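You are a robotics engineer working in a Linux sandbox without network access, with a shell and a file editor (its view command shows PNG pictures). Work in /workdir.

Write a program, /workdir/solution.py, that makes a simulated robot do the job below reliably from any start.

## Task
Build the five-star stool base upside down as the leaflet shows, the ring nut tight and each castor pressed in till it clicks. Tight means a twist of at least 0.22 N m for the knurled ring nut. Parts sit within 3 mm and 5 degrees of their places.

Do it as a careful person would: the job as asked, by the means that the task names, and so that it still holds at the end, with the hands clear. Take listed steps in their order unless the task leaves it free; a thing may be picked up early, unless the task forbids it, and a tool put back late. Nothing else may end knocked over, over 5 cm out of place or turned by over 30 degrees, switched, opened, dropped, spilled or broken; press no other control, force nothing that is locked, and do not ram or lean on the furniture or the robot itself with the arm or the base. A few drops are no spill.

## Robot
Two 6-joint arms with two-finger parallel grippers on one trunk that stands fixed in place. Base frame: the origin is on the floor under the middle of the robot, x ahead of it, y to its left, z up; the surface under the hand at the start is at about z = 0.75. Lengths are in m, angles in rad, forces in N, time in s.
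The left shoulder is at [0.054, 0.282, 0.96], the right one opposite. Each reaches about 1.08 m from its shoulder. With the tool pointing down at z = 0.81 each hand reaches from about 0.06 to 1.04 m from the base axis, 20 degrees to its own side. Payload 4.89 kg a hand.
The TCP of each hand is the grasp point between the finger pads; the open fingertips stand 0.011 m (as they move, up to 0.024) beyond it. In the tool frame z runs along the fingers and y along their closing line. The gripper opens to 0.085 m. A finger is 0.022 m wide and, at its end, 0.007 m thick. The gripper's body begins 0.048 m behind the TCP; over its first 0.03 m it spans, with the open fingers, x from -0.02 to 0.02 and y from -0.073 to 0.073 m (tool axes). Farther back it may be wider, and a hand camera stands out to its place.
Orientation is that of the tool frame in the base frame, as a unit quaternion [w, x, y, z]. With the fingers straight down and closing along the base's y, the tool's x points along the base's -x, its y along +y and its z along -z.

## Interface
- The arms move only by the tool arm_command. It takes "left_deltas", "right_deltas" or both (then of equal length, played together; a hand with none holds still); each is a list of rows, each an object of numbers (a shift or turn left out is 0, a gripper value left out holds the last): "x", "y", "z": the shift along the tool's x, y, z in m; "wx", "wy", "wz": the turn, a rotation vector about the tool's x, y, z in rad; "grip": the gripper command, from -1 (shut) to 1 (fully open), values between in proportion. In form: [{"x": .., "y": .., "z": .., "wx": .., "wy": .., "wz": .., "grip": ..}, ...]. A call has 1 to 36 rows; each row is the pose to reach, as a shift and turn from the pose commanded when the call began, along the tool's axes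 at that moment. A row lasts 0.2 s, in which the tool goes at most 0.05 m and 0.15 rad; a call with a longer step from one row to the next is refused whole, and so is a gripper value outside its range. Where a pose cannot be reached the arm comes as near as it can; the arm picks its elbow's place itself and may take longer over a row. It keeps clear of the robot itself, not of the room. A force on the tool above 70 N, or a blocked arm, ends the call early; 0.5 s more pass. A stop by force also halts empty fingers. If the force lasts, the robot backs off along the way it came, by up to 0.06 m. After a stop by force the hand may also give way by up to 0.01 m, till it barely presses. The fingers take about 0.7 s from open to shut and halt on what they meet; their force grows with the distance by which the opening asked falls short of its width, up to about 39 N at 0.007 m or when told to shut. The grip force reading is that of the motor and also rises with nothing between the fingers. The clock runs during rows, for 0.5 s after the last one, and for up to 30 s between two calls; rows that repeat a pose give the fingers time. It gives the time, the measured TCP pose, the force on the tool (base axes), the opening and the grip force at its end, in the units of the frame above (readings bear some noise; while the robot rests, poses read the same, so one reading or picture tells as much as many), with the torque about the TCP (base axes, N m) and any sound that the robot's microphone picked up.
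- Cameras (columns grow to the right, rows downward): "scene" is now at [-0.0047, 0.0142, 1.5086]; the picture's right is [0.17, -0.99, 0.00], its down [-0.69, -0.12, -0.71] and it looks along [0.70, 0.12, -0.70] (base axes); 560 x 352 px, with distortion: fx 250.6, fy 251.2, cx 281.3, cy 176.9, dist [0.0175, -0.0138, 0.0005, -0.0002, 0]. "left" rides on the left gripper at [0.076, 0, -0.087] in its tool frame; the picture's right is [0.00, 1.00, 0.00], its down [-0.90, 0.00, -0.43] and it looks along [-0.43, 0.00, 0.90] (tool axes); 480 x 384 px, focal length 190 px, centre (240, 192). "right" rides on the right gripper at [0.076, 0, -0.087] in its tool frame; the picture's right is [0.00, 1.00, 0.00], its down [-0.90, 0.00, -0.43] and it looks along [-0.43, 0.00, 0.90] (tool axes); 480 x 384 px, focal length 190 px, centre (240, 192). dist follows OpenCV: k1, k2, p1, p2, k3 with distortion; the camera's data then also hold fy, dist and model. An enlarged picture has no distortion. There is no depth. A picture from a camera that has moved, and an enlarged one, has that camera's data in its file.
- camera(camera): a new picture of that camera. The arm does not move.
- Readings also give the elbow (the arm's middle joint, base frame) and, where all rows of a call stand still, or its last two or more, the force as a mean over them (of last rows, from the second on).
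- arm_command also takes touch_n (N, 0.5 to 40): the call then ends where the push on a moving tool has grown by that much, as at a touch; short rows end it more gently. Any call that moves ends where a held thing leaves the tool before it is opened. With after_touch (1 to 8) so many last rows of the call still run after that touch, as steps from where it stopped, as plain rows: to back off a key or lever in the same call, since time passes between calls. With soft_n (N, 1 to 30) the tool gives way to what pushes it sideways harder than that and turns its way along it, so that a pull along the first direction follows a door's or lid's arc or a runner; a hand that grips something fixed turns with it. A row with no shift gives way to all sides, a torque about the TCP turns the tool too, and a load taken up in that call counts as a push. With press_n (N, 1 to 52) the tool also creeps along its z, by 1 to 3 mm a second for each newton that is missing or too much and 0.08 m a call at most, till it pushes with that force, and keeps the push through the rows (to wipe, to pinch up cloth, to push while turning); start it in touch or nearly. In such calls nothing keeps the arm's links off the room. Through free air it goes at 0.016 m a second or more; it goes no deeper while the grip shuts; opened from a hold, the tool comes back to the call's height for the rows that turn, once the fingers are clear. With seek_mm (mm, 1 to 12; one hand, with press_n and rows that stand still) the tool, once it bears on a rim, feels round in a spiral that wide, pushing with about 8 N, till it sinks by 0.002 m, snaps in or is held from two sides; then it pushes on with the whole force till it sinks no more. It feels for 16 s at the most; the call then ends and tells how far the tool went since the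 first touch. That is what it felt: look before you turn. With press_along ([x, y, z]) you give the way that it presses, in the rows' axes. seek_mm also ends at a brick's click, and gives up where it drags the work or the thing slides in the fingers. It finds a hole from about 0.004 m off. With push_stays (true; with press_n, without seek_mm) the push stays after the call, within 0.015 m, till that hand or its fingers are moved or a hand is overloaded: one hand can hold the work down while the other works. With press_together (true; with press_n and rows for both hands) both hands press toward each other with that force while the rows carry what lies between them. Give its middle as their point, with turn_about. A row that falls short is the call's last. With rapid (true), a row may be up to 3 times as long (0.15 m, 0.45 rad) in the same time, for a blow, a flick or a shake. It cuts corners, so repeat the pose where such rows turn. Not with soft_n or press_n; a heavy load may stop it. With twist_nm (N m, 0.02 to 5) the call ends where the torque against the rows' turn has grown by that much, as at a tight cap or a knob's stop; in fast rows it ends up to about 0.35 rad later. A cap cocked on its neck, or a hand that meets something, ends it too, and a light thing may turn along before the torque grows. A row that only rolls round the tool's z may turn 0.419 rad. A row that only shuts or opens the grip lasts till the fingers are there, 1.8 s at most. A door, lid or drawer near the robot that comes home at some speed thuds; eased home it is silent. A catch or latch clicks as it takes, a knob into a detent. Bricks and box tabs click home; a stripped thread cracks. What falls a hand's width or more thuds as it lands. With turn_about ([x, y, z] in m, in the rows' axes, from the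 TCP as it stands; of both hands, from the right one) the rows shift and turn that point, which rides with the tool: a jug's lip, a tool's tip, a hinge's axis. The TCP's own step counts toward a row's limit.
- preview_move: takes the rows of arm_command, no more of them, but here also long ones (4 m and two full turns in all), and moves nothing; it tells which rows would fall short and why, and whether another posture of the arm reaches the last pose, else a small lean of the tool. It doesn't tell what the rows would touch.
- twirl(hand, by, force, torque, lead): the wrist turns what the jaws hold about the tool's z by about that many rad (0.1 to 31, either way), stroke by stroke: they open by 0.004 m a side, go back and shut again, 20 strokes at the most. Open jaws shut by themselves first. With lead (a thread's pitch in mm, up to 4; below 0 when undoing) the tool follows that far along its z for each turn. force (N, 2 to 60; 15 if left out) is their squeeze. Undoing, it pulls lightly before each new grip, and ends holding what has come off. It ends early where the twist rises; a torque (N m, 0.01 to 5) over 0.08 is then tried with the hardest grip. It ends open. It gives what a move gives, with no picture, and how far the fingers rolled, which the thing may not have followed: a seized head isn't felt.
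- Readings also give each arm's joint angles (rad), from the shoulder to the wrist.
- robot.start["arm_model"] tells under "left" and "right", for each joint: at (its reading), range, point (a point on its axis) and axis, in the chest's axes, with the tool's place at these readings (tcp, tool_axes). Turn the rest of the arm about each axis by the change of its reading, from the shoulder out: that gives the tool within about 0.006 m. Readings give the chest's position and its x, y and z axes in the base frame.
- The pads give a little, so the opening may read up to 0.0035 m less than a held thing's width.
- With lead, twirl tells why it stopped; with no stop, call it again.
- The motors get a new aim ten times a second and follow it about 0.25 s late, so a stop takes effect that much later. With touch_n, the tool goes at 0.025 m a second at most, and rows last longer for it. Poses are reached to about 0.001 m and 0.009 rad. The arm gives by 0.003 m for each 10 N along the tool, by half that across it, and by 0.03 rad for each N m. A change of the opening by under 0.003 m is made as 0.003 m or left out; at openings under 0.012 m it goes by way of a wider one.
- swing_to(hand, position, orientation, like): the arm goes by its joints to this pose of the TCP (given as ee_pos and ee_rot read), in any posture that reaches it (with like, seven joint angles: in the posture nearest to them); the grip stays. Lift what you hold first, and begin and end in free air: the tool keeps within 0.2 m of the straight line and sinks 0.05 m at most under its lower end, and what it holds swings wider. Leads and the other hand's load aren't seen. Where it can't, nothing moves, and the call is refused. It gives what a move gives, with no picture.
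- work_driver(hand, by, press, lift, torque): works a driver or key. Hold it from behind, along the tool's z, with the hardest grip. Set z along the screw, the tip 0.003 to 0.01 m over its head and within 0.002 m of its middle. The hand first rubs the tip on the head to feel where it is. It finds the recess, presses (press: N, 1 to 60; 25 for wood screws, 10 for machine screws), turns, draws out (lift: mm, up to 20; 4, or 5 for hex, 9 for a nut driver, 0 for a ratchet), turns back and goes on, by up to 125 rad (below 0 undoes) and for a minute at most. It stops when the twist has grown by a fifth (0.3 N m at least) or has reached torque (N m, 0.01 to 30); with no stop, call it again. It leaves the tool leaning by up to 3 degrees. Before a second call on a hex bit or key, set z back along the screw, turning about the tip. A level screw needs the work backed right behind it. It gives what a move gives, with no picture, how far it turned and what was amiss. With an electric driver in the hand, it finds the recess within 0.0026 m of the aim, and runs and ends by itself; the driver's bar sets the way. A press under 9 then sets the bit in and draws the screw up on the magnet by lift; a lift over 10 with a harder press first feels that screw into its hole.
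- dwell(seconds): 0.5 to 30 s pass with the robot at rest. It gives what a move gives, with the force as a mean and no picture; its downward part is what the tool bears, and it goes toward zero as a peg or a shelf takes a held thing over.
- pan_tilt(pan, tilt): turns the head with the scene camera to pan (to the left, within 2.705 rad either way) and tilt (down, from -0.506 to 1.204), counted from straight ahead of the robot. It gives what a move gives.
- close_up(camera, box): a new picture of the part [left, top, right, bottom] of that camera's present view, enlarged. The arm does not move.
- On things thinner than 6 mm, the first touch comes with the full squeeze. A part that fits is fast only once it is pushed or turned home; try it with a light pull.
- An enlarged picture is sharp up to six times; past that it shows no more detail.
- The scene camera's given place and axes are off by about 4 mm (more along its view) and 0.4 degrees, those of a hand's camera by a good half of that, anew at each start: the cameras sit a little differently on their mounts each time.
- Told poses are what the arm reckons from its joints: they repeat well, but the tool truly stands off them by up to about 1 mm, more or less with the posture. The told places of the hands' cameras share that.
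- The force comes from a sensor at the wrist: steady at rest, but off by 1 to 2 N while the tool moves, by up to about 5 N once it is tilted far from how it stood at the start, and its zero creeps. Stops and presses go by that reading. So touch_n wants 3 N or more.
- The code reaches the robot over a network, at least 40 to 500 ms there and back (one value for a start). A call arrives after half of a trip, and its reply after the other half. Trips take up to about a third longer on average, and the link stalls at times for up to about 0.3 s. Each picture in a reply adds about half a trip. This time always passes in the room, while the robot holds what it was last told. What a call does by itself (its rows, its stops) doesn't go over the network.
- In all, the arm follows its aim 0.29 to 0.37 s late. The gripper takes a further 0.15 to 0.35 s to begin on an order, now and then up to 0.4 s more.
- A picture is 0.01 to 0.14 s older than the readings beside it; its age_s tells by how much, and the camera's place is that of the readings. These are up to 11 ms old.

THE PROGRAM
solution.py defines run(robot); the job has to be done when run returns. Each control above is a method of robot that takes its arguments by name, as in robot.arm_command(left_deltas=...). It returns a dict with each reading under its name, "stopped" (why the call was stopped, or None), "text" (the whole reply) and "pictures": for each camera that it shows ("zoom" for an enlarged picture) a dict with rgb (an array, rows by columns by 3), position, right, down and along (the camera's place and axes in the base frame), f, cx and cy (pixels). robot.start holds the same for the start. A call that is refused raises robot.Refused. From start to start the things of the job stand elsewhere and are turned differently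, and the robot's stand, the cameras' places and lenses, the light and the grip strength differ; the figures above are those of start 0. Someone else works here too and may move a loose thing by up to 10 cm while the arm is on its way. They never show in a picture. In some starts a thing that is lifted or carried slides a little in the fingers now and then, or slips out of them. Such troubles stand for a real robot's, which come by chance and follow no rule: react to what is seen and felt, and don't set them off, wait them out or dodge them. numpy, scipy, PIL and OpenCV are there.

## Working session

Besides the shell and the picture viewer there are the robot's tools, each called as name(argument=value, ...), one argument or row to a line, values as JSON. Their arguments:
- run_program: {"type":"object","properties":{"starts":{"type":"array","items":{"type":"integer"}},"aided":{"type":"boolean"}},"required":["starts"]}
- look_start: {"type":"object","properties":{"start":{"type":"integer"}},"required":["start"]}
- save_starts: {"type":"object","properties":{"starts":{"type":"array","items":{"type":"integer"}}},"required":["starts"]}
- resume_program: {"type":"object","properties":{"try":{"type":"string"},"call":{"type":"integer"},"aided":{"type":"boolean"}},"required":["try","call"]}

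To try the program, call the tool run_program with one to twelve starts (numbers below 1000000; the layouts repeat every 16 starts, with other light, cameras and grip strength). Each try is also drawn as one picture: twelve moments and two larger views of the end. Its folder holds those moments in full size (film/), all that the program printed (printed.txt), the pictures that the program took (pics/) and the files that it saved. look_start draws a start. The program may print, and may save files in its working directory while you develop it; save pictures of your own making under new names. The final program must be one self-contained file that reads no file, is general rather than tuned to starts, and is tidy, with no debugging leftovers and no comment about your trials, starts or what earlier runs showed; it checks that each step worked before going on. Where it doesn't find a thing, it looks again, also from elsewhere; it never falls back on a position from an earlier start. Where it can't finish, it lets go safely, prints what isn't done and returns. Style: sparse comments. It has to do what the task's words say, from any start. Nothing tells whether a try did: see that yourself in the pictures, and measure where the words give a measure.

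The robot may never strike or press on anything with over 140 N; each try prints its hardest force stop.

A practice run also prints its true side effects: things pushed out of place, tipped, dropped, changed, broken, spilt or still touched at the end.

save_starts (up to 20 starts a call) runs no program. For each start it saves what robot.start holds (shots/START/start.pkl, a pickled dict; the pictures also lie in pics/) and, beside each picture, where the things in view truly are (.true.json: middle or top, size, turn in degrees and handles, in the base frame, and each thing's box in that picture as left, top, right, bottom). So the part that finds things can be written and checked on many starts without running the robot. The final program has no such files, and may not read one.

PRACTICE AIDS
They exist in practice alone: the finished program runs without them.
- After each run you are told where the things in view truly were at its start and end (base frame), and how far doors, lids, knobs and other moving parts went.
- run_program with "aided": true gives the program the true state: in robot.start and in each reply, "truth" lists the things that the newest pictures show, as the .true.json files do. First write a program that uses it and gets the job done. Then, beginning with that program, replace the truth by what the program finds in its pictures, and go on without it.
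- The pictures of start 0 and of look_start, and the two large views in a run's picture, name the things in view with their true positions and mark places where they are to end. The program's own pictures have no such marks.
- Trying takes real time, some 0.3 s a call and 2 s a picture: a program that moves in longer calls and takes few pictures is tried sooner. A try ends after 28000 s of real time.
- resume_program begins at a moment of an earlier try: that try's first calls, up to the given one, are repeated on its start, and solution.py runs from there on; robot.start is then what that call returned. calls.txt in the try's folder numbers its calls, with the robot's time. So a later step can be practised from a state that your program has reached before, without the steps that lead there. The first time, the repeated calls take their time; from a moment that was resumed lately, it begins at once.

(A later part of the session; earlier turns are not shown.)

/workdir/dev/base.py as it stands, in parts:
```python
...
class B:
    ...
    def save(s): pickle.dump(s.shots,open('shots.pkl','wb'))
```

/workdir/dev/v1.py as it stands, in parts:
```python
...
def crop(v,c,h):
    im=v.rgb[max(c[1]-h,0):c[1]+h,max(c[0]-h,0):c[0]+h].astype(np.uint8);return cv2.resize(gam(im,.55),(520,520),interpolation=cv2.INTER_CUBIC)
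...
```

run_program(
  starts=[143,144,145,146,147,148,149,150,151,152,153,154],
)

```text
start 143: the program ran to its end; ended at 1212 s after 606 calls; force stops 0; side effects: none; picture: runs/064_start143/film.png
truly, at the start (base frame, m): slotted hub middle [0.746, 0.217, 0.783], turned -163.0 degrees; aluminium leg middle [0.607, 0.574, 0.777], turned -90.0 degrees; nylon sleeve middle [0.646, 0.022, 0.759], turned 180.0 degrees; aluminium leg middle [0.663, 0.574, 0.777], turned -90.0 degrees; nylon sleeve middle [0.621, -0.122, 0.771], turned -1.0 degrees; aluminium leg middle [0.719, 0.574, 0.777], turned -90.0 degrees; nylon sleeve middle [0.595, -0.032, 0.771], turned -178.0 degrees; aluminium leg middle [0.775, 0.574, 0.777], turned -90.0 degrees; nylon sleeve middle [0.865, 0.067, 0.762], turned -16.0 degrees; aluminium leg middle [0.831, 0.574, 0.777], turned -90.0 degrees; nylon sleeve middle [0.907, 0.013, 0.762], turned -147.0 degrees; retaining plate middle [0.922, 0.62, 0.767], turned -90.0 degrees; push-in castor middle [0.57, -0.202, 0.783], turned -135.0 degrees; push-in castor middle [0.716, -0.1, 0.783], turned 150.0 degrees; push-in castor middle [0.74, -0.199, 0.783], turned 55.0 degrees; push-in castor middle [0.876, -0.139, 0.783], turned -147.0 degrees
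truly, at the end (base frame, m): slotted hub middle [0.732, 0.227, 0.783], turned -129.0 degrees; aluminium leg middle [0.636, 0.305, 0.768], turned 141.0 degrees; nylon sleeve middle [0.779, 0.042, 0.776], turned 134.0 degrees; aluminium leg middle [0.772, 0.341, 0.768], turned 69.0 degrees; aluminium leg middle [0.759, 0.115, 0.768], turned -75.0 degrees; nylon sleeve middle [0.924, 0.219, 0.776], turned -153.0 degrees; aluminium leg middle [0.848, 0.223, 0.768], turned -3.0 degrees; nylon sleeve middle [0.8, 0.412, 0.776], turned 9.0 degrees; aluminium leg middle [0.629, 0.165, 0.768], turned -147.0 degrees; nylon sleeve middle [0.565, 0.124, 0.776], turned -150.0 degrees; retaining plate middle [0.729, 0.23, 0.794], turned -124.0 degrees; push-in castor middle [0.552, 0.116, 0.81], turned -146.0 degrees; push-in castor middle [0.805, 0.427, 0.81], turned 68.0 degrees; push-in castor middle [0.783, 0.026, 0.81], turned -75.0 degrees; push-in castor middle [0.565, 0.363, 0.81], turned 141.0 degrees; push-in castor middle [0.939, 0.218, 0.81], turned -3.0 degrees
The base is built.

start 144: the program ran to its end; ended at 1065 s after 553 calls; force stops 0; side effects: none; picture: runs/064_start144/film.png
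truly, at the start (base frame, m): slotted hub middle [0.823, 0.167, 0.783], turned -49.0 degrees; aluminium leg middle [0.607, 0.524, 0.777], turned -90.0 degrees; nylon sleeve middle [0.579, -0.253, 0.771], turned -141.0 degrees; aluminium leg middle [0.663, 0.524, 0.777], turned -90.0 degrees; nylon sleeve middle [0.763, -0.091, 0.771], turned -55.0 degrees; aluminium leg middle [0.719, 0.524, 0.777], turned -90.0 degrees; nylon sleeve middle [0.715, -0.09, 0.771], turned -56.0 degrees; aluminium leg middle [0.775, 0.524, 0.777], turned -90.0 degrees; nylon sleeve middle [0.796, -0.011, 0.762], turned 110.0 degrees; aluminium leg middle [0.831, 0.524, 0.777], turned -90.0 degrees; nylon sleeve middle [0.897, -0.112, 0.771], turned -69.0 degrees; retaining plate middle [0.922, 0.57, 0.767], turned -90.0 degrees; push-in castor middle [0.591, -0.164, 0.785], turned 168.0 degrees; push-in castor middle [0.668, -0.158, 0.803], turned -91.0 degrees; push-in castor middle [0.819, -0.256, 0.783], turned -62.0 degrees; push-in castor middle [1.004, -0.111, 0.774], turned 104.0 degrees
truly, at the end (base frame, m): slotted hub middle [0.724, 0.184, 0.783], turned -56.0 degrees; aluminium leg middle [0.628, 0.255, 0.768], turned 142.0 degrees; nylon sleeve middle [0.916, 0.176, 0.776], turned -88.0 degrees; aluminium leg middle [0.762, 0.294, 0.768], turned 70.0 degrees; nylon sleeve middle [0.568, 0.301, 0.776], turned -37.0 degrees; aluminium leg middle [0.754, 0.067, 0.768], turned -74.0 degrees; nylon sleeve middle [0.56, 0.072, 0.776], turned -50.0 degrees; aluminium leg middle [0.841, 0.178, 0.768], turned -2.0 degrees; nylon sleeve middle [0.788, 0.365, 0.776], turned 137.0 degrees; aluminium leg middle [0.623, 0.115, 0.768], turned -146.0 degrees; nylon sleeve middle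 [0.775, -0.005, 0.776], turned -82.0 degrees; retaining plate middle [0.721, 0.181, 0.794], turned -123.0 degrees; push-in castor middle [0.792, 0.38, 0.81], turned 74.0 degrees; push-in castor middle [0.547, 0.063, 0.81], turned -146.0 degrees; push-in castor middle [0.932, 0.175, 0.81], turned -1.0 degrees; push-in castor middle [0.555, 0.311, 0.81], turned 142.0 degrees
The base is built.

start 145: the program ran to its end; ended at 1279 s after 602 calls; force stops 0; side effects: none; picture: runs/064_start145/film.png
truly, at the start (base frame, m): slotted hub middle [0.809, 0.273, 0.783], turned -174.0 degrees; aluminium leg middle [0.626, 0.58, 0.777], turned -93.0 degrees; nylon sleeve middle [0.565, -0.012, 0.762], turned 71.0 degrees; aluminium leg middle [0.682, 0.577, 0.777], turned -93.0 degrees; nylon sleeve middle [0.778, -0.046, 0.771], turned 5.0 degrees; aluminium leg middle [0.738, 0.574, 0.777], turned -93.0 degrees; nylon sleeve middle [0.655, -0.113, 0.771], turned -121.0 degrees; aluminium leg middle [0.794, 0.57, 0.777], turned -93.0 degrees; nylon sleeve middle [0.986, -0.011, 0.762], turned 156.0 degrees; aluminium leg middle [0.849, 0.567, 0.777], turned -93.0 degrees; nylon sleeve middle [0.849, -0.034, 0.771], turned -93.0 degrees; retaining plate middle [0.943, 0.607, 0.767], turned -93.0 degrees; push-in castor middle [0.616, -0.193, 0.783], turned 24.0 degrees; push-in castor middle [0.591, -0.107, 0.783], turned -160.0 degrees; push-in castor middle [0.77, -0.205, 0.784], turned -29.0 degrees; push-in castor middle [0.82, -0.113, 0.803], turned -90.0 degrees
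truly, at the end (base frame, m): slotted hub middle [0.736, 0.226, 0.783], turned 159.0 degrees; aluminium leg middle [0.768, 0.115, 0.768], turned -75.0 degrees; nylon sleeve middle [0.586, 0.353, 0.776], turned 112.0 degrees; aluminium leg middle [0.857, 0.223, 0.768], turned -3.0 degrees; nylon sleeve middle [0.807, 0.412, 0.776], turned 46.0 degrees; aluminium leg middle [0.637, 0.165, 0.768], turned -147.0 degrees; aluminium leg middle [0.78, 0.342, 0.768], turned 69.0 degrees; nylon sleeve middle [0.787, 0.042, 0.776], turned 135.0 degrees; aluminium leg middle [0.645, 0.305, 0.768], turned 141.0 degrees; nylon sleeve middle [0.933, 0.219, 0.776], turned -83.0 degrees; retaining plate middle [0.737, 0.23, 0.794], turned -125.0 degrees; push-in castor middle [0.574, 0.362, 0.81], turned 141.0 degrees; push-in castor middle [0.561, 0.115, 0.81], turned -146.0 degrees; push-in castor middle [0.813, 0.427, 0.81], turned 68.0 degrees; push-in castor middle [0.792, 0.026, 0.81], turned -75.0 degrees; push-in castor middle [0.948, 0.218, 0.81], turned -3.0 degrees
The base is built.

start 146: the program ran to its end; ended at 1200 s after 575 calls; force stops 0; side effects: none; picture: runs/064_start146/film.png
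truly, at the start (base frame, m): slotted hub middle [0.727, 0.112, 0.783], turned -71.0 degrees; aluminium leg middle [0.607, 0.474, 0.777], turned -90.0 degrees; nylon sleeve middle [0.77, -0.122, 0.771], turned -25.0 degrees; aluminium leg middle [0.663, 0.474, 0.777], turned -90.0 degrees; nylon sleeve middle [0.608, -0.181, 0.771], turned 158.0 degrees; aluminium leg middle [0.719, 0.474, 0.777], turned -90.0 degrees; nylon sleeve middle [0.738, -0.186, 0.771], turned 117.0 degrees; aluminium leg middle [0.775, 0.474, 0.777], turned -90.0 degrees; nylon sleeve middle [0.982, -0.142, 0.762], turned 117.0 degrees; aluminium leg middle [0.831, 0.474, 0.777], turned -90.0 degrees; nylon sleeve middle [0.805, -0.021, 0.762], turned -22.0 degrees; retaining plate middle [0.922, 0.52, 0.767], turned -90.0 degrees; push-in castor middle [0.628, -0.287, 0.783], turned -26.0 degrees; push-in castor middle [0.636, -0.112, 0.783], turned 69.0 degrees; push-in castor middle [0.718, -0.267, 0.784], turned 172.0 degrees; push-in castor middle [0.82, -0.213, 0.803], turned -90.0 degrees
truly, at the end (base frame, m): slotted hub middle [0.721, 0.135, 0.783], turned -57.0 degrees; aluminium leg middle [0.626, 0.207, 0.768], turned 141.0 degrees; nylon sleeve middle [0.555, 0.026, 0.776], turned -29.0 degrees; aluminium leg middle [0.761, 0.244, 0.768], turned 69.0 degrees; aluminium leg middle [0.749, 0.017, 0.768], turned -75.0 degrees; aluminium leg middle [0.837, 0.126, 0.768], turned -3.0 degrees; nylon sleeve middle [0.769, -0.055, 0.776], turned 107.0 degrees; aluminium leg middle [0.618, 0.067, 0.768], turned -147.0 degrees; nylon sleeve middle [0.788, 0.314, 0.776], turned -10.0 degrees; retaining plate middle [0.718, 0.132, 0.794], turned -124.0 degrees; push-in castor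 middle [0.541, 0.018, 0.81], turned -148.0 degrees; push-in castor middle [0.928, 0.122, 0.81], turned 0.0 degrees; push-in castor middle [0.794, 0.329, 0.81], turned 69.0 degrees; push-in castor middle [0.773, -0.071, 0.81], turned -75.0 degrees; push-in castor middle [0.555, 0.265, 0.81], turned 141.0 degrees; knurled ring nut middle [0.718, 0.132, 0.809], turned -175.0 degrees
The base is built.

start 147: the program ran to its end; ended at 1543 s after 616 calls; force stops 0; side effects: none; picture: runs/064_start147/film.png
truly, at the start (base frame, m): slotted hub middle [0.78, 0.237, 0.783], turned -13.0 degrees; aluminium leg middle [0.607, 0.574, 0.777], turned -90.0 degrees; nylon sleeve middle [0.683, -0.083, 0.772], turned 76.0 degrees; aluminium leg middle [0.663, 0.574, 0.777], turned -90.0 degrees; nylon sleeve middle [0.755, -0.104, 0.771], turned 113.0 degrees; aluminium leg middle [0.719, 0.574, 0.777], turned -90.0 degrees; nylon sleeve middle [0.683, -0.129, 0.771], turned -125.0 degrees; aluminium leg middle [0.775, 0.574, 0.777], turned -90.0 degrees; nylon sleeve middle [0.797, -0.049, 0.771], turned -14.0 degrees; aluminium leg middle [0.831, 0.574, 0.777], turned -90.0 degrees; nylon sleeve middle [0.918, -0.07, 0.771], turned 61.0 degrees; retaining plate middle [0.922, 0.62, 0.767], turned -90.0 degrees; push-in castor middle [0.599, -0.202, 0.783], turned 0.0 degrees; push-in castor middle [0.618, -0.112, 0.783], turned 12.0 degrees; push-in castor middle [0.702, -0.189, 0.783], turned 85.0 degrees; push-in castor middle [0.847, -0.108, 0.783], turned 69.0 degrees
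truly, at the end (base frame, m): slotted hub middle [0.731, 0.231, 0.783], turned 15.0 degrees; aluminium leg middle [0.641, 0.303, 0.768], turned 140.0 degrees; nylon sleeve middle [0.928, 0.216, 0.776], turned 42.0 degrees; aluminium leg middle [0.776, 0.338, 0.768], turned 68.0 degrees; nylon sleeve middle [0.803, 0.408, 0.776], turned 152.0 degrees; aluminium leg middle [0.763, 0.112, 0.768], turned -75.0 degrees; aluminium leg middle [0.852, 0.22, 0.768], turned -4.0 degrees; nylon sleeve middle [0.583, 0.352, 0.776], turned 20.0 degrees; aluminium leg middle [0.632, 0.163, 0.768], turned -147.0 degrees; nylon sleeve middle [0.782, 0.038, 0.776], turned 63.0 degrees; retaining plate middle [0.732, 0.227, 0.794], turned -125.0 degrees; push-in castor middle [0.786, 0.024, 0.81], turned -75.0 degrees; push-in castor middle [0.571, 0.362, 0.81], turned 140.0 degrees; push-in castor middle [0.555, 0.113, 0.81], turned -147.0 degrees; push-in castor middle [0.809, 0.423, 0.81], turned 68.0 degrees; push-in castor middle [0.943, 0.215, 0.81], turned -3.0 degrees
The base is built.

start 148: the program ran to its end; ended at 1232 s after 595 calls; force stops 0; side effects: none; picture: runs/064_start148/film.png
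truly, at the start (base frame, m): slotted hub middle [0.722, 0.17, 0.783], turned 45.0 degrees; aluminium leg middle [0.631, 0.547, 0.777], turned -87.0 degrees; nylon sleeve middle [0.647, -0.109, 0.771], turned -91.0 degrees; aluminium leg middle [0.687, 0.55, 0.777], turned -87.0 degrees; nylon sleeve middle [0.736, -0.064, 0.771], turned -96.0 degrees; aluminium leg middle [0.743, 0.553, 0.777], turned -87.0 degrees; nylon sleeve middle [0.728, 0.01, 0.759], turned -175.0 degrees; aluminium leg middle [0.799, 0.557, 0.777], turned -87.0 degrees; nylon sleeve middle [0.976, -0.074, 0.762], turned 18.0 degrees; aluminium leg middle [0.855, 0.56, 0.777], turned -87.0 degrees; nylon sleeve middle [0.841, -0.027, 0.771], turned 49.0 degrees; retaining plate middle [0.943, 0.611, 0.767], turned -87.0 degrees; push-in castor middle [0.595, -0.209, 0.783], turned -14.0 degrees; push-in castor middle [0.713, -0.13, 0.785], turned 36.0 degrees; push-in castor middle [0.795, -0.203, 0.783], turned -1.0 degrees; push-in castor middle [0.866, -0.117, 0.785], turned 175.0 degrees
truly, at the end (base frame, m): slotted hub middle [0.724, 0.221, 0.783], turned 14.0 degrees; aluminium leg middle [0.755, 0.101, 0.768], turned -76.0 degrees; aluminium leg middle [0.634, 0.293, 0.768], turned 140.0 degrees; nylon sleeve middle [0.797, 0.398, 0.776], turned -52.0 degrees; aluminium leg middle [0.769, 0.328, 0.768], turned 68.0 degrees; nylon sleeve middle [0.561, 0.112, 0.776], turned 127.0 degrees; aluminium leg middle [0.845, 0.209, 0.768], turned -4.0 degrees; nylon sleeve middle [0.773, 0.028, 0.776], turned 10.0 degrees; aluminium leg middle [0.625, 0.153, 0.768], turned -147.0 degrees; nylon sleeve middle [0.576, 0.342, 0.776], turned 71.0 degrees; retaining plate middle [0.726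, 0.217, 0.794], turned -101.0 degrees; push-in castor middle [0.548, 0.104, 0.81], turned -147.0 degrees; push-in castor middle [0.777, 0.012, 0.81], turned -76.0 degrees; push-in castor middle [0.936, 0.204, 0.81], turned -3.0 degrees; push-in castor middle [0.803, 0.413, 0.81], turned 68.0 degrees; push-in castor middle [0.564, 0.352, 0.81], turned 140.0 degrees
The base is built.

start 149: the program ran to its end; ended at 1277 s after 589 calls; force stops 0; side effects: none; picture: runs/064_start149/film.png
truly, at the start (base frame, m): slotted hub middle [0.797, 0.175, 0.783], turned -60.0 degrees; aluminium leg middle [0.62, 0.446, 0.777], turned -88.0 degrees; nylon sleeve middle [0.762, -0.221, 0.771], turned -83.0 degrees; aluminium leg middle [0.676, 0.448, 0.777], turned -88.0 degrees; nylon sleeve middle [0.71, -0.11, 0.771], turned 2.0 degrees; aluminium leg middle [0.732, 0.451, 0.777], turned -88.0 degrees; nylon sleeve middle [0.746, -0.137, 0.771], turned -90.0 degrees; aluminium leg middle [0.788, 0.453, 0.777], turned -88.0 degrees; nylon sleeve middle [0.842, 0.013, 0.762], turned -88.0 degrees; aluminium leg middle [0.844, 0.456, 0.777], turned -88.0 degrees; nylon sleeve middle [0.848, -0.116, 0.771], turned -81.0 degrees; retaining plate middle [0.933, 0.505, 0.767], turned -88.0 degrees; push-in castor middle [0.654, -0.222, 0.783], turned -131.0 degrees; push-in castor middle [0.595, -0.185, 0.783], turned -41.0 degrees; push-in castor middle [0.661, -0.349, 0.777], turned -130.0 degrees; push-in castor middle [0.82, -0.213, 0.803], turned -90.0 degrees
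truly, at the end (base frame, m): slotted hub middle [0.721, 0.12, 0.783], turned -57.0 degrees; aluminium leg middle [0.761, 0.229, 0.768], turned 69.0 degrees; aluminium leg middle [0.837, 0.111, 0.768], turned -4.0 degrees; nylon sleeve middle [0.788, 0.3, 0.776], turned 24.0 degrees; aluminium leg middle [0.625, 0.194, 0.768], turned 141.0 degrees; nylon sleeve middle [0.912, 0.106, 0.776], turned -80.0 degrees; aluminium leg middle [0.748, 0.003, 0.768], turned -75.0 degrees; nylon sleeve middle [0.566, 0.242, 0.776], turned -82.0 degrees; aluminium leg middle [0.617, 0.053, 0.768], turned -147.0 degrees; nylon sleeve middle [0.767, -0.07, 0.776], turned -77.0 degrees; retaining plate middle [0.717, 0.118, 0.794], turned -123.0 degrees; push-in castor middle [0.554, 0.251, 0.81], turned 141.0 degrees; push-in castor middle [0.792, 0.315, 0.81], turned 73.0 degrees; push-in castor middle [0.928, 0.104, 0.81], turned -6.0 degrees; push-in castor middle [0.771, -0.086, 0.81], turned -75.0 degrees; push-in castor middle [0.54, 0.004, 0.81], turned -148.0 degrees
The base is built.

start 150: the program ran to its end; ended at 1121 s after 600 calls; force stops 0; side effects: none; picture: runs/064_start150/film.png
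truly, at the start (base frame, m): slotted hub middle [0.774, 0.265, 0.783], turned 127.0 degrees; aluminium leg middle [0.627, 0.544, 0.777], turned -86.0 degrees; nylon sleeve middle [0.629, -0.051, 0.771], turned -111.0 degrees; aluminium leg middle [0.683, 0.548, 0.777], turned -86.0 degrees; nylon sleeve middle [0.594, -0.137, 0.771], turned -3.0 degrees; aluminium leg middle [0.739, 0.552, 0.777], turned -86.0 degrees; nylon sleeve middle [0.758, -0.118, 0.771], turned 51.0 degrees; aluminium leg middle [0.795, 0.556, 0.777], turned -86.0 degrees; nylon sleeve middle [0.983, -0.009, 0.762], turned 146.0 degrees; aluminium leg middle [0.851, 0.559, 0.777], turned -86.0 degrees; nylon sleeve middle [0.951, -0.109, 0.759], turned -151.0 degrees; retaining plate middle [0.938, 0.611, 0.767], turned -86.0 degrees; push-in castor middle [0.607, -0.198, 0.803], turned -86.0 degrees; push-in castor middle [0.672, -0.121, 0.803], turned -86.0 degrees; push-in castor middle [0.738, -0.199, 0.783], turned 33.0 degrees; push-in castor middle [0.812, -0.111, 0.803], turned -86.0 degrees
truly, at the end (base frame, m): slotted hub middle [0.717, 0.219, 0.783], turned 87.0 degrees; aluminium leg middle [0.752, 0.104, 0.768], turned -75.0 degrees; nylon sleeve middle [0.792, 0.401, 0.776], turned -70.0 degrees; aluminium leg middle [0.629, 0.295, 0.768], turned 141.0 degrees; aluminium leg middle [0.764, 0.33, 0.768], turned 69.0 degrees; nylon sleeve middle [0.571, 0.343, 0.776], turned 82.0 degrees; aluminium leg middle [0.84, 0.212, 0.768], turned -3.0 degrees; nylon sleeve middle [0.557, 0.114, 0.776], turned 153.0 degrees; aluminium leg middle [0.621, 0.155, 0.768], turned -147.0 degrees; nylon sleeve middle [0.771, 0.031, 0.776], turned -150.0 degrees; retaining plate middle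 [0.721, 0.219, 0.794], turned -118.0 degrees; push-in castor middle [0.558, 0.353, 0.81], turned 141.0 degrees; push-in castor middle [0.797, 0.415, 0.81], turned 69.0 degrees; push-in castor middle [0.931, 0.207, 0.81], turned -3.0 degrees; push-in castor middle [0.774, 0.016, 0.81], turned -77.0 degrees; push-in castor middle [0.544, 0.105, 0.81], turned -146.0 degrees
The base is built.

start 151: the program ran to its end; ended at 1336 s after 662 calls; force stops 0; side effects: none; picture: runs/064_start151/film.png
truly, at the start (base frame, m): slotted hub middle [0.837, 0.177, 0.783], turned 84.0 degrees; aluminium leg middle [0.607, 0.524, 0.777], turned -90.0 degrees; nylon sleeve middle [0.618, -0.113, 0.771], turned 58.0 degrees; aluminium leg middle [0.663, 0.524, 0.777], turned -90.0 degrees; nylon sleeve middle [0.552, -0.094, 0.759], turned -95.0 degrees; aluminium leg middle [0.719, 0.524, 0.777], turned -90.0 degrees; nylon sleeve middle [0.652, -0.049, 0.762], turned -91.0 degrees; aluminium leg middle [0.775, 0.524, 0.777], turned -90.0 degrees; nylon sleeve middle [0.798, -0.088, 0.771], turned -45.0 degrees; aluminium leg middle [0.831, 0.524, 0.777], turned -90.0 degrees; nylon sleeve middle [0.894, -0.141, 0.771], turned 5.0 degrees; retaining plate middle [0.922, 0.57, 0.767], turned -90.0 degrees; push-in castor middle [0.654, -0.202, 0.783], turned -27.0 degrees; push-in castor middle [0.741, -0.162, 0.783], turned -15.0 degrees; push-in castor middle [0.794, -0.24, 0.783], turned 7.0 degrees; push-in castor middle [0.968, -0.177, 0.774], turned 125.0 degrees
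truly, at the end (base frame, m): slotted hub middle [0.726, 0.181, 0.783], turned 87.0 degrees; aluminium leg middle [0.637, 0.257, 0.768], turned 141.0 degrees; aluminium leg middle [0.773, 0.293, 0.768], turned 69.0 degrees; aluminium leg middle [0.761, 0.066, 0.768], turned -75.0 degrees; nylon sleeve middle [0.578, 0.305, 0.776], turned -67.0 degrees; aluminium leg middle [0.849, 0.175, 0.768], turned -3.0 degrees; nylon sleeve middle [0.925, 0.171, 0.776], turned -35.0 degrees; aluminium leg middle [0.63, 0.117, 0.768], turned -148.0 degrees; nylon sleeve middle [0.781, -0.007, 0.776], turned 21.0 degrees; retaining plate middle [0.73, 0.182, 0.794], turned -121.0 degrees; push-in castor middle [0.94, 0.171, 0.81], turned -3.0 degrees; push-in castor middle [0.552, 0.068, 0.81], turned -148.0 degrees; push-in castor middle [0.566, 0.315, 0.81], turned 141.0 degrees; push-in castor middle [0.806, 0.378, 0.81], turned 68.0 degrees; push-in castor middle [0.784, -0.022, 0.81], turned -76.0 degrees; knurled ring nut middle [0.73, 0.181, 0.809], turned -74.0 degrees
The base is built.

start 152: the program ran to its end; ended at 1074 s after 569 calls; force stops 0; side effects: none; picture: runs/064_start152/film.png
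truly, at the start (base frame, m): slotted hub middle [0.76, 0.262, 0.783], turned 96.0 degrees; aluminium leg middle [0.632, 0.628, 0.777], turned -90.0 degrees; nylon sleeve middle [0.554, 0.023, 0.76], turned -105.0 degrees; aluminium leg middle [0.688, 0.628, 0.777], turned -90.0 degrees; nylon sleeve middle [0.649, 0.052, 0.762], turned 20.0 degrees; aluminium leg middle [0.744, 0.629, 0.777], turned -90.0 degrees; nylon sleeve middle [0.722, 0.0, 0.771], turned -81.0 degrees; aluminium leg middle [0.8, 0.629, 0.777], turned -90.0 degrees; nylon sleeve middle [0.85, 0.099, 0.762], turned -14.0 degrees; aluminium leg middle [0.856, 0.63, 0.777], turned -90.0 degrees; nylon sleeve middle [0.89, 0.03, 0.771], turned 171.0 degrees; retaining plate middle [1.01, 0.683, 0.765], turned 100.0 degrees; push-in castor middle [0.549, -0.072, 0.778], turned -11.0 degrees; push-in castor middle [0.639, -0.042, 0.783], turned 8.0 degrees; push-in castor middle [0.724, -0.139, 0.783], turned 26.0 degrees; push-in castor middle [0.819, -0.062, 0.803], turned -90.0 degrees
truly, at the end (base frame, m): slotted hub middle [0.723, 0.281, 0.783], turned 86.0 degrees; aluminium leg middle [0.757, 0.166, 0.768], turned -76.0 degrees; nylon sleeve middle [0.776, 0.093, 0.776], turned -104.0 degrees; aluminium leg middle [0.635, 0.357, 0.768], turned 140.0 degrees; nylon sleeve middle [0.922, 0.269, 0.776], turned 27.0 degrees; aluminium leg middle [0.771, 0.392, 0.768], turned 68.0 degrees; nylon sleeve middle [0.577, 0.406, 0.776], turned -43.0 degrees; aluminium leg middle [0.846, 0.274, 0.768], turned -3.0 degrees; nylon sleeve middle [0.799, 0.463, 0.776], turned 9.0 degrees; aluminium leg middle [0.627, 0.218, 0.768], turned -148.0 degrees; nylon sleeve middle [0.563, 0.177, 0.776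], turned 177.0 degrees; retaining plate middle [0.727, 0.281, 0.794], turned 66.0 degrees; push-in castor middle [0.937, 0.269, 0.81], turned -3.0 degrees; push-in castor middle [0.55, 0.169, 0.81], turned -147.0 degrees; push-in castor middle [0.781, 0.078, 0.81], turned -75.0 degrees; push-in castor middle [0.805, 0.477, 0.81], turned 69.0 degrees
The base is built.

start 153: the program ran to its end; ended at 1096 s after 587 calls; force stops 0; side effects: none; picture: runs/064_start153/film.png
truly, at the start (base frame, m): slotted hub middle [0.759, 0.28, 0.783], turned -71.0 degrees; aluminium leg middle [0.599, 0.576, 0.777], turned -91.0 degrees; nylon sleeve middle [0.568, -0.227, 0.762], turned 180.0 degrees; aluminium leg middle [0.655, 0.574, 0.777], turned -91.0 degrees; nylon sleeve middle [0.764, -0.092, 0.771], turned 123.0 degrees; aluminium leg middle [0.711, 0.573, 0.777], turned -91.0 degrees; nylon sleeve middle [0.707, -0.024, 0.771], turned -139.0 degrees; aluminium leg middle [0.767, 0.572, 0.777], turned -91.0 degrees; nylon sleeve middle [0.794, 0.103, 0.762], turned -21.0 degrees; aluminium leg middle [0.823, 0.57, 0.777], turned -91.0 degrees; nylon sleeve middle [0.821, -0.017, 0.771], turned 165.0 degrees; retaining plate middle [0.979, 0.609, 0.765], turned -75.0 degrees; push-in castor middle [0.636, -0.188, 0.783], turned 55.0 degrees; push-in castor middle [0.712, -0.127, 0.783], turned -57.0 degrees; push-in castor middle [0.809, -0.202, 0.783], turned -67.0 degrees; push-in castor middle [0.82, -0.113, 0.803], turned -90.0 degrees
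truly, at the end (base frame, m): slotted hub middle [0.746, 0.248, 0.783], turned -78.0 degrees; aluminium leg middle [0.626, 0.223, 0.768], turned -168.0 degrees; nylon sleeve middle [0.921, 0.168, 0.776], turned -144.0 degrees; aluminium leg middle [0.683, 0.351, 0.768], turned 120.0 degrees; nylon sleeve middle [0.552, 0.207, 0.776], turned 126.0 degrees; aluminium leg middle [0.823, 0.336, 0.768], turned 48.0 degrees; nylon sleeve middle [0.873, 0.393, 0.776], turned -118.0 degrees; aluminium leg middle [0.852, 0.199, 0.768], turned -24.0 degrees; nylon sleeve middle [0.645, 0.417, 0.776], turned 6.0 degrees; aluminium leg middle [0.73, 0.129, 0.768], turned -96.0 degrees; nylon sleeve middle [0.722, 0.054, 0.776], turned 177.0 degrees; retaining plate middle [0.742, 0.247, 0.794], turned -120.0 degrees; push-in castor middle [0.537, 0.203, 0.81], turned -167.0 degrees; push-in castor middle [0.638, 0.43, 0.81], turned 120.0 degrees; push-in castor middle [0.883, 0.405, 0.81], turned 50.0 degrees; push-in castor middle [0.721, 0.038, 0.81], turned -97.0 degrees
The base is built.

start 154: the program ran to its end; ended at 1162 s after 584 calls; force stops 0; side effects: none; picture: runs/064_start154/film.png
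truly, at the start (base frame, m): slotted hub middle [0.744, 0.226, 0.783], turned -132.0 degrees; aluminium leg middle [0.61, 0.553, 0.777], turned -88.0 degrees; nylon sleeve middle [0.587, -0.039, 0.771], turned 32.0 degrees; aluminium leg middle [0.666, 0.554, 0.777], turned -88.0 degrees; nylon sleeve middle [0.684, -0.01, 0.771], turned -143.0 degrees; aluminium leg middle [0.722, 0.556, 0.777], turned -88.0 degrees; nylon sleeve middle [0.728, -0.112, 0.771], turned -81.0 degrees; aluminium leg middle [0.778, 0.557, 0.777], turned -88.0 degrees; nylon sleeve middle [0.838, 0.074, 0.762], turned 136.0 degrees; aluminium leg middle [0.834, 0.559, 0.777], turned -88.0 degrees; nylon sleeve middle [0.859, -0.068, 0.771], turned 54.0 degrees; retaining plate middle [0.924, 0.607, 0.767], turned -88.0 degrees; push-in castor middle [0.574, -0.241, 0.777], turned 131.0 degrees; push-in castor middle [0.618, -0.118, 0.783], turned 52.0 degrees; push-in castor middle [0.741, -0.199, 0.783], turned -7.0 degrees; push-in castor middle [1.001, -0.118, 0.774], turned 81.0 degrees
truly, at the end (base frame, m): slotted hub middle [0.733, 0.217, 0.783], turned -129.0 degrees; aluminium leg middle [0.637, 0.294, 0.768], turned 141.0 degrees; nylon sleeve middle [0.925, 0.209, 0.776], turned 57.0 degrees; aluminium leg middle [0.773, 0.331, 0.768], turned 69.0 degrees; nylon sleeve middle [0.567, 0.113, 0.776], turned -142.0 degrees; aluminium leg middle [0.761, 0.105, 0.768], turned -75.0 degrees; nylon sleeve middle [0.579, 0.341, 0.776], turned -36.0 degrees; aluminium leg middle [0.849, 0.213, 0.768], turned -3.0 degrees; nylon sleeve middle [0.8, 0.401, 0.776], turned 161.0 degrees; aluminium leg middle [0.63, 0.154, 0.768], turned -147.0 degrees; nylon sleeve middle [0.781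, 0.031, 0.776], turned 53.0 degrees; retaining plate middle [0.729, 0.219, 0.794], turned -122.0 degrees; push-in castor middle [0.785, 0.016, 0.81], turned -75.0 degrees; push-in castor middle [0.553, 0.105, 0.81], turned -148.0 degrees; push-in castor middle [0.566, 0.352, 0.81], turned 140.0 degrees; push-in castor middle [0.941, 0.208, 0.81], turned -2.0 degrees
The base is built.
```

```bash
cd /workdir; for s in $(seq 143 154); do echo "== $s: $(cat runs/064_start$s/printed.txt | tr '\n' '|')"; done; ls runs/064_start143 runs/064_start143/film; head -5 runs/064_start143/calls.txt; for s in $(seq 143 154); do echo $s $(grep -ci "thud" runs/064_start$s/calls.txt) $(grep -ci "click" runs/064_start$s/calls.txt); done
```

```text
== 143: The base is built.|
== 144: The base is built.|
== 145: The base is built.|
== 146: The base is built.|
== 147: The base is built.|
== 148: The base is built.|
== 149: The base is built.|
== 150: The base is built.|
== 151: The base is built.|
== 152: The base is built.|
== 153: The base is built.|
== 154: The base is built.|
runs/064_start143:
calls.txt
film
film.png
pics
printed.txt
solution.py

runs/064_start143/film:
00_0s.png
01_41s.png
02_79s.png
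03_123s.png
04_174s.png
05_252s.png
06_401s.png
07_580s.png
08_760s.png
09_890s.png
10_1049s.png
11_1212s.png
1 2.8 s arm_command
2 3.0 s camera
3 3.4 s close_up
4 3.7 s close_up
5 4.0 s close_up
143 0 0
144 0 0
145 0 0
146 0 0
147 0 0
148 0 0
149 0 0
150 0 0
151 0 0
152 0 0
153 0 0
154 0 0
```

View /workdir/runs/064_start147/film.png

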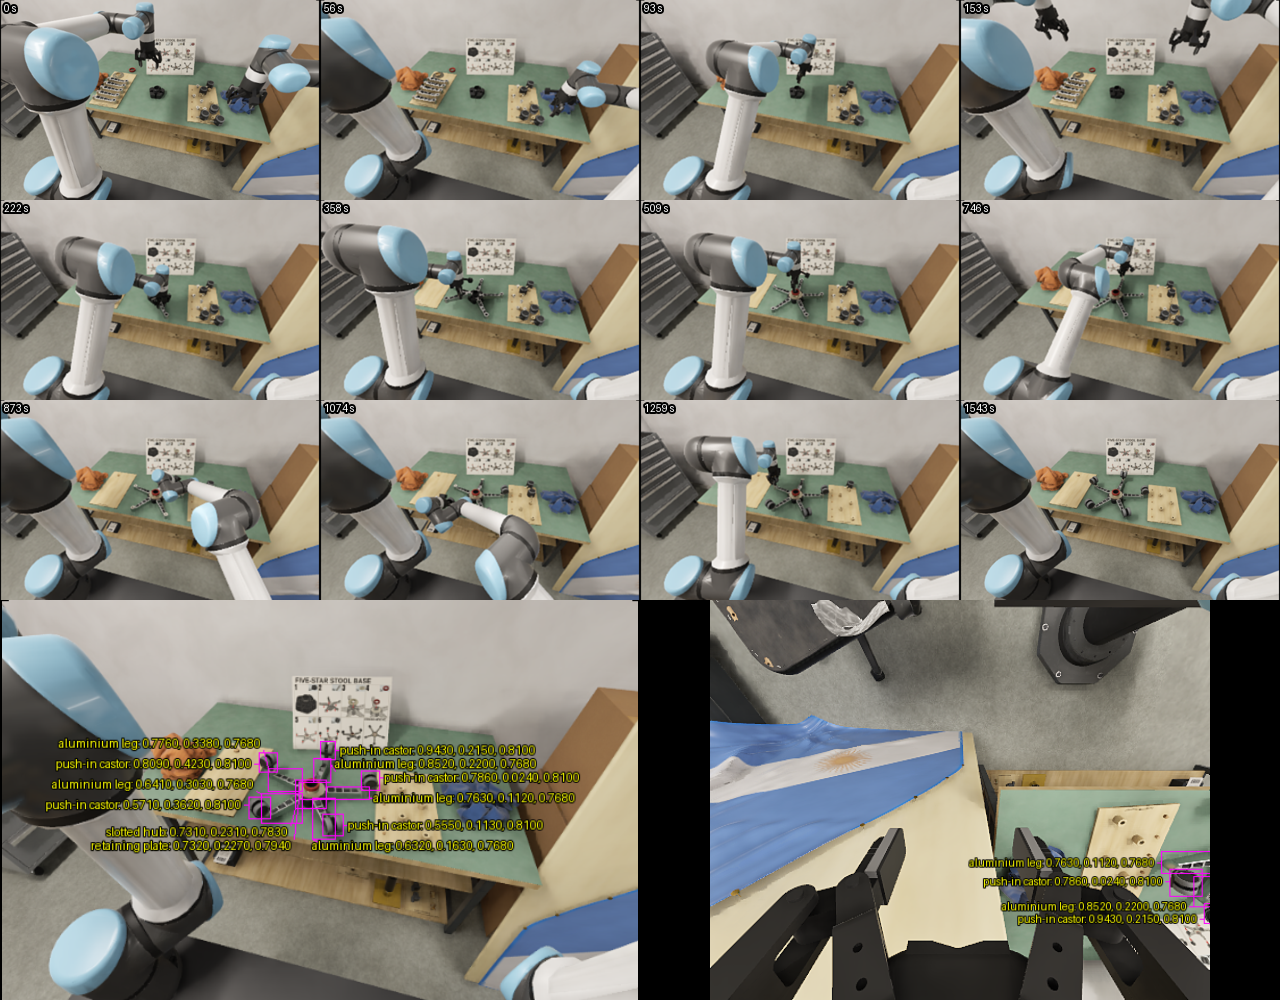

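```bash
cd /workdir; for s in 130 131 133 134 135 136 137 138 139 140 141 142; do echo "051/$s: $(cat runs/051_start$s/printed.txt 2>/dev/null | tr '\n' '|')"; done; ls runs/064_start143/pics | tail -16
cat > /tmp/last.py <<'EOF'
import glob,json,sys,numpy as np
from PIL import Image,ImageDraw
run=sys.argv[1]
ds=sorted(glob.glob(f'/workdir/runs/{run}_start*'))
ims=[]
for d in ds:
    fs=sorted(glob.glob(d+'/pics/*.png'))
    fs=[f for f in fs if 'zoom' in f]
    im=Image.open(fs[-7]).convert('RGB'); im.thumbnail((460,400)); ImageDraw.Draw(im).text((4,4),d[-3:],fill='yellow'); ims.append(im)
W=Image.new('RGB',(460*4,400*((len(ims)+3)//4)))
for k,im in enumerate(ims): W.paste(im,(460*(k%4),400*(k//4)))
W.save(f'/workdir/pics/last_{run}.png')
EOF
python3 /tmp/last.py 064
```

```text
051/130: Trying again: the fingers missed a sleeve.|Trying again: a castor slipped out of the fingers.|The base is built.|
051/131: Trying again: a leg slipped out of the fingers.|The base is built.|
051/133: Trying again: a castor shifted in the fingers.|The base is built.|
051/134: The base is built.|
051/135: The base is built.|
051/136: Trying again: the base was not found.|The base is built.|
051/137: The base is built.|
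051/138: The base is built.|
051/139: The base is built.|
051/140: The base is built.|
051/141: The base is built.|
051/142: Trying again: a castor is not where it was.|Trying again: a leg slipped out of the fingers.|Trying again: a sleeve shifted in the fingers.|Trying again: no way to take a sleeve.|Trying again: no way to take a sleeve.|Trying again: no way to take a sleeve.|Trying again: no way to take a sleeve.|Trying again: no way to take a sleeve.|Trying again: no way to take a sleeve.|Trying again: no way to take a sleeve.|Trying again: no way to take a sleeve.|Not done: fitting 1 x sleeve, fitting 5 x castor|
645_zoom.json
645_zoom.png
655_zoom.json
655_zoom.png
656_zoom.json
656_zoom.png
657_zoom.json
657_zoom.png
658_zoom.json
658_zoom.png
659_zoom.json
659_zoom.png
660_zoom.json
660_zoom.png
661_zoom.json
661_zoom.png
```

View /workdir/pics/last_064.png

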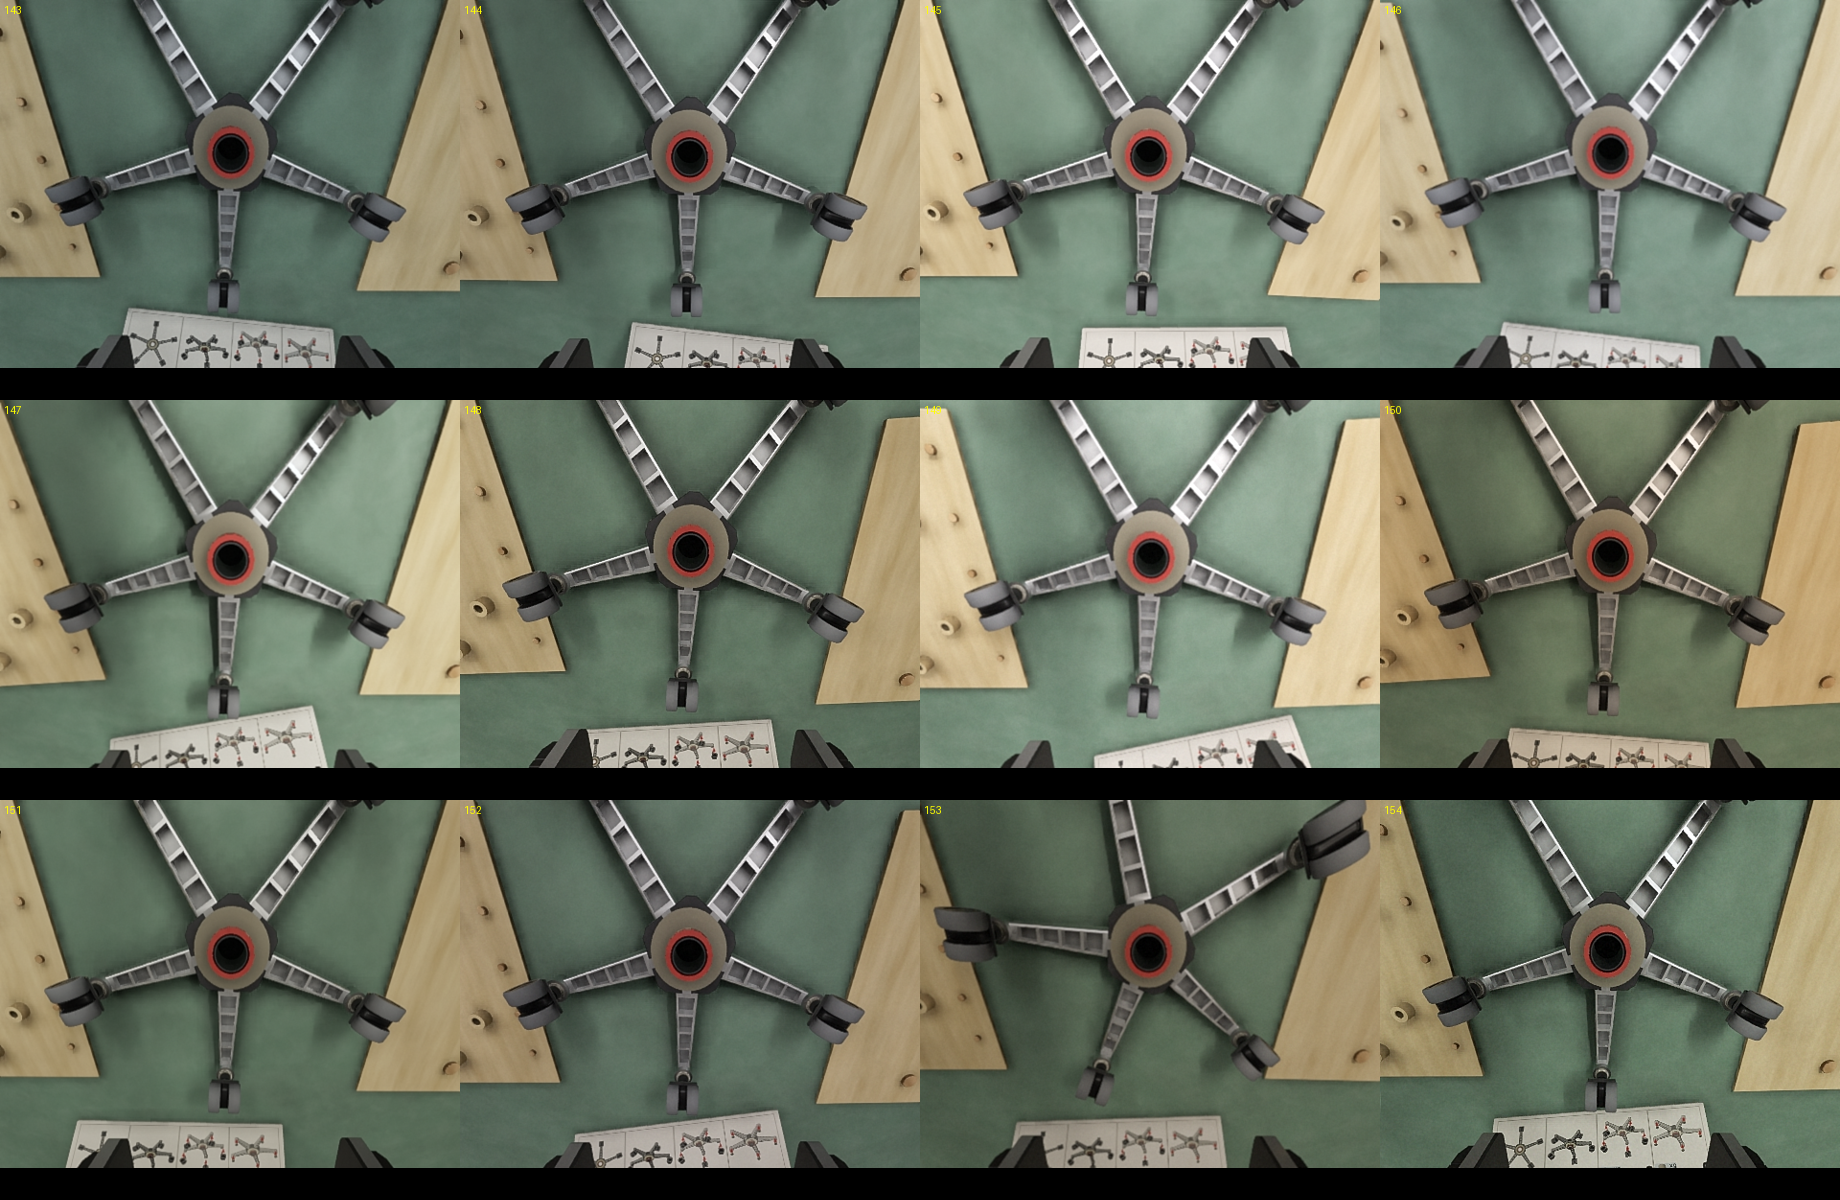

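```bash
cd /workdir; cat > /tmp/last2.py <<'EOF'
import glob,sys
from PIL import Image,ImageDraw
ds=sorted(glob.glob('/workdir/runs/064_start*'))
W=Image.new('RGB',(480*4,300*3))
for k,d in enumerate(ds):
    im=Image.open(sorted(glob.glob(d+'/film/*.png'))[-1]).convert('RGB'); w,h=im.size
    im=im.crop((int(w*.25),int(h*.22),int(w*.75),int(h*.72))).resize((480,300),Image.LANCZOS)
    ImageDraw.Draw(im).text((4,4),d[-3:],fill='yellow'); W.paste(im,(480*(k%4),300*(k//4)))
W.save('/workdir/pics/last2.png')
EOF
python3 /tmp/last2.py
cat > /tmp/meas.py <<'EOF'
import numpy as np
# hub yaw, plate xy, leg yaws, sleeve xy, castor xy (true, from the run's reply)
D={143:(-129,(729,230),[141,69,-75,-3,-147],[(779,42),(924,219),(800,412),(565,124)],[(552,116),(805,427),(783,26),(565,363),(939,218)]),
144:(-56,(721,181),[142,70,-74,-2,-146],[(916,176),(568,301),(560,72),(788,365),(775,-5)],[(792,380),(547,63),(932,175),(555,311)]),
145:(159,(737,230),[-75,-3,-147,69,141],[(586,353),(807,412),(787,42),(933,219)],[(574,362),(561,115),(813,427),(792,26),(948,218)]),
146:(-57,(718,132),[141,69,-75,-3,-147],[(555,26),(769,-55),(788,314)],[(541,18),(928,122),(794,329),(773,-71),(555,265)]),
147:(15,(732,227),[140,68,-75,-4,-147],[(928,216),(803,408),(583,352),(782,38)],[(786,24),(571,362),(555,113),(809,423),(943,215)]),
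148:(14,(726,217),[-76,140,68,-4,-147],[(797,398),(561,112),(773,28),(576,342)],[(548,104),(777,12),(936,204),(803,413),(564,352)]),
149:(-57,(717,118),[69,-4,141,-75,-147],[(788,300),(912,106),(566,242),(767,-70)],[(554,251),(792,315),(928,104),(771,-86),(540,4)]),
150:(87,(721,219),[-75,141,69,-3,-147],[(792,401),(571,343),(557,114),(771,31)],[(558,353),(797,415),(931,207),(774,16),(544,105)]),
151:(87,(730,182),[141,69,-75,-3,-148],[(578,305),(925,171),(781,-7)],[(940,171),(552,68),(566,315),(806,378),(784,-22)]),
152:(86,(727,281),[-76,140,68,-3,-148],[(776,93),(922,269),(577,406),(799,463),(563,177)],[(937,269),(550,169),(781,78),(805,477)]),
153:(-78,(742,247),[-168,120,48,-24,-96],[(921,168),(552,207),(873,393),(645,417),(722,54)],[(537,203),(638,430),(883,405),(721,38)]),
154:(-129,(729,219),[141,69,-75,-3,-147],[(925,209),(567,113),(579,341),(800,401),(781,31)],[(785,16),(553,105),(566,352),(941,208)])}
for s,(h,c,L,S,C) in D.items():
    a=np.radians(h-18+72*np.arange(5)); u=np.c_[np.cos(a),np.sin(a)]
    e=lambda P,r:max(np.linalg.norm(np.array(c)+r*u-p,axis=1).min() for p in P)
    print(s,'leg yaw',max(abs((l-h+18+36)%72-36) for l in L),'sleeve %.1f castor %.1f'%(e(S,195),e(C,210.6)))
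EOF
python3 /tmp/meas.py; cmp solution.py runs/064_start154/solution.py && echo same
```

```text
143 leg yaw 0 sleeve 1.1 castor 1.0
144 leg yaw 0 sleeve 1.8 castor 1.5
145 leg yaw 0 sleeve 1.5 castor 1.2
146 leg yaw 0 sleeve 1.5 castor 1.1
147 leg yaw 1 sleeve 3.4 castor 3.6
148 leg yaw 1 sleeve 2.1 castor 2.0
149 leg yaw 1 sleeve 1.8 castor 3.1
150 leg yaw 0 sleeve 2.0 castor 1.6
151 leg yaw 1 sleeve 0.8 castor 1.5
152 leg yaw 1 sleeve 2.2 castor 3.3
153 leg yaw 0 sleeve 1.2 castor 1.5
154 leg yaw 0 sleeve 1.7 castor 1.7
same
```

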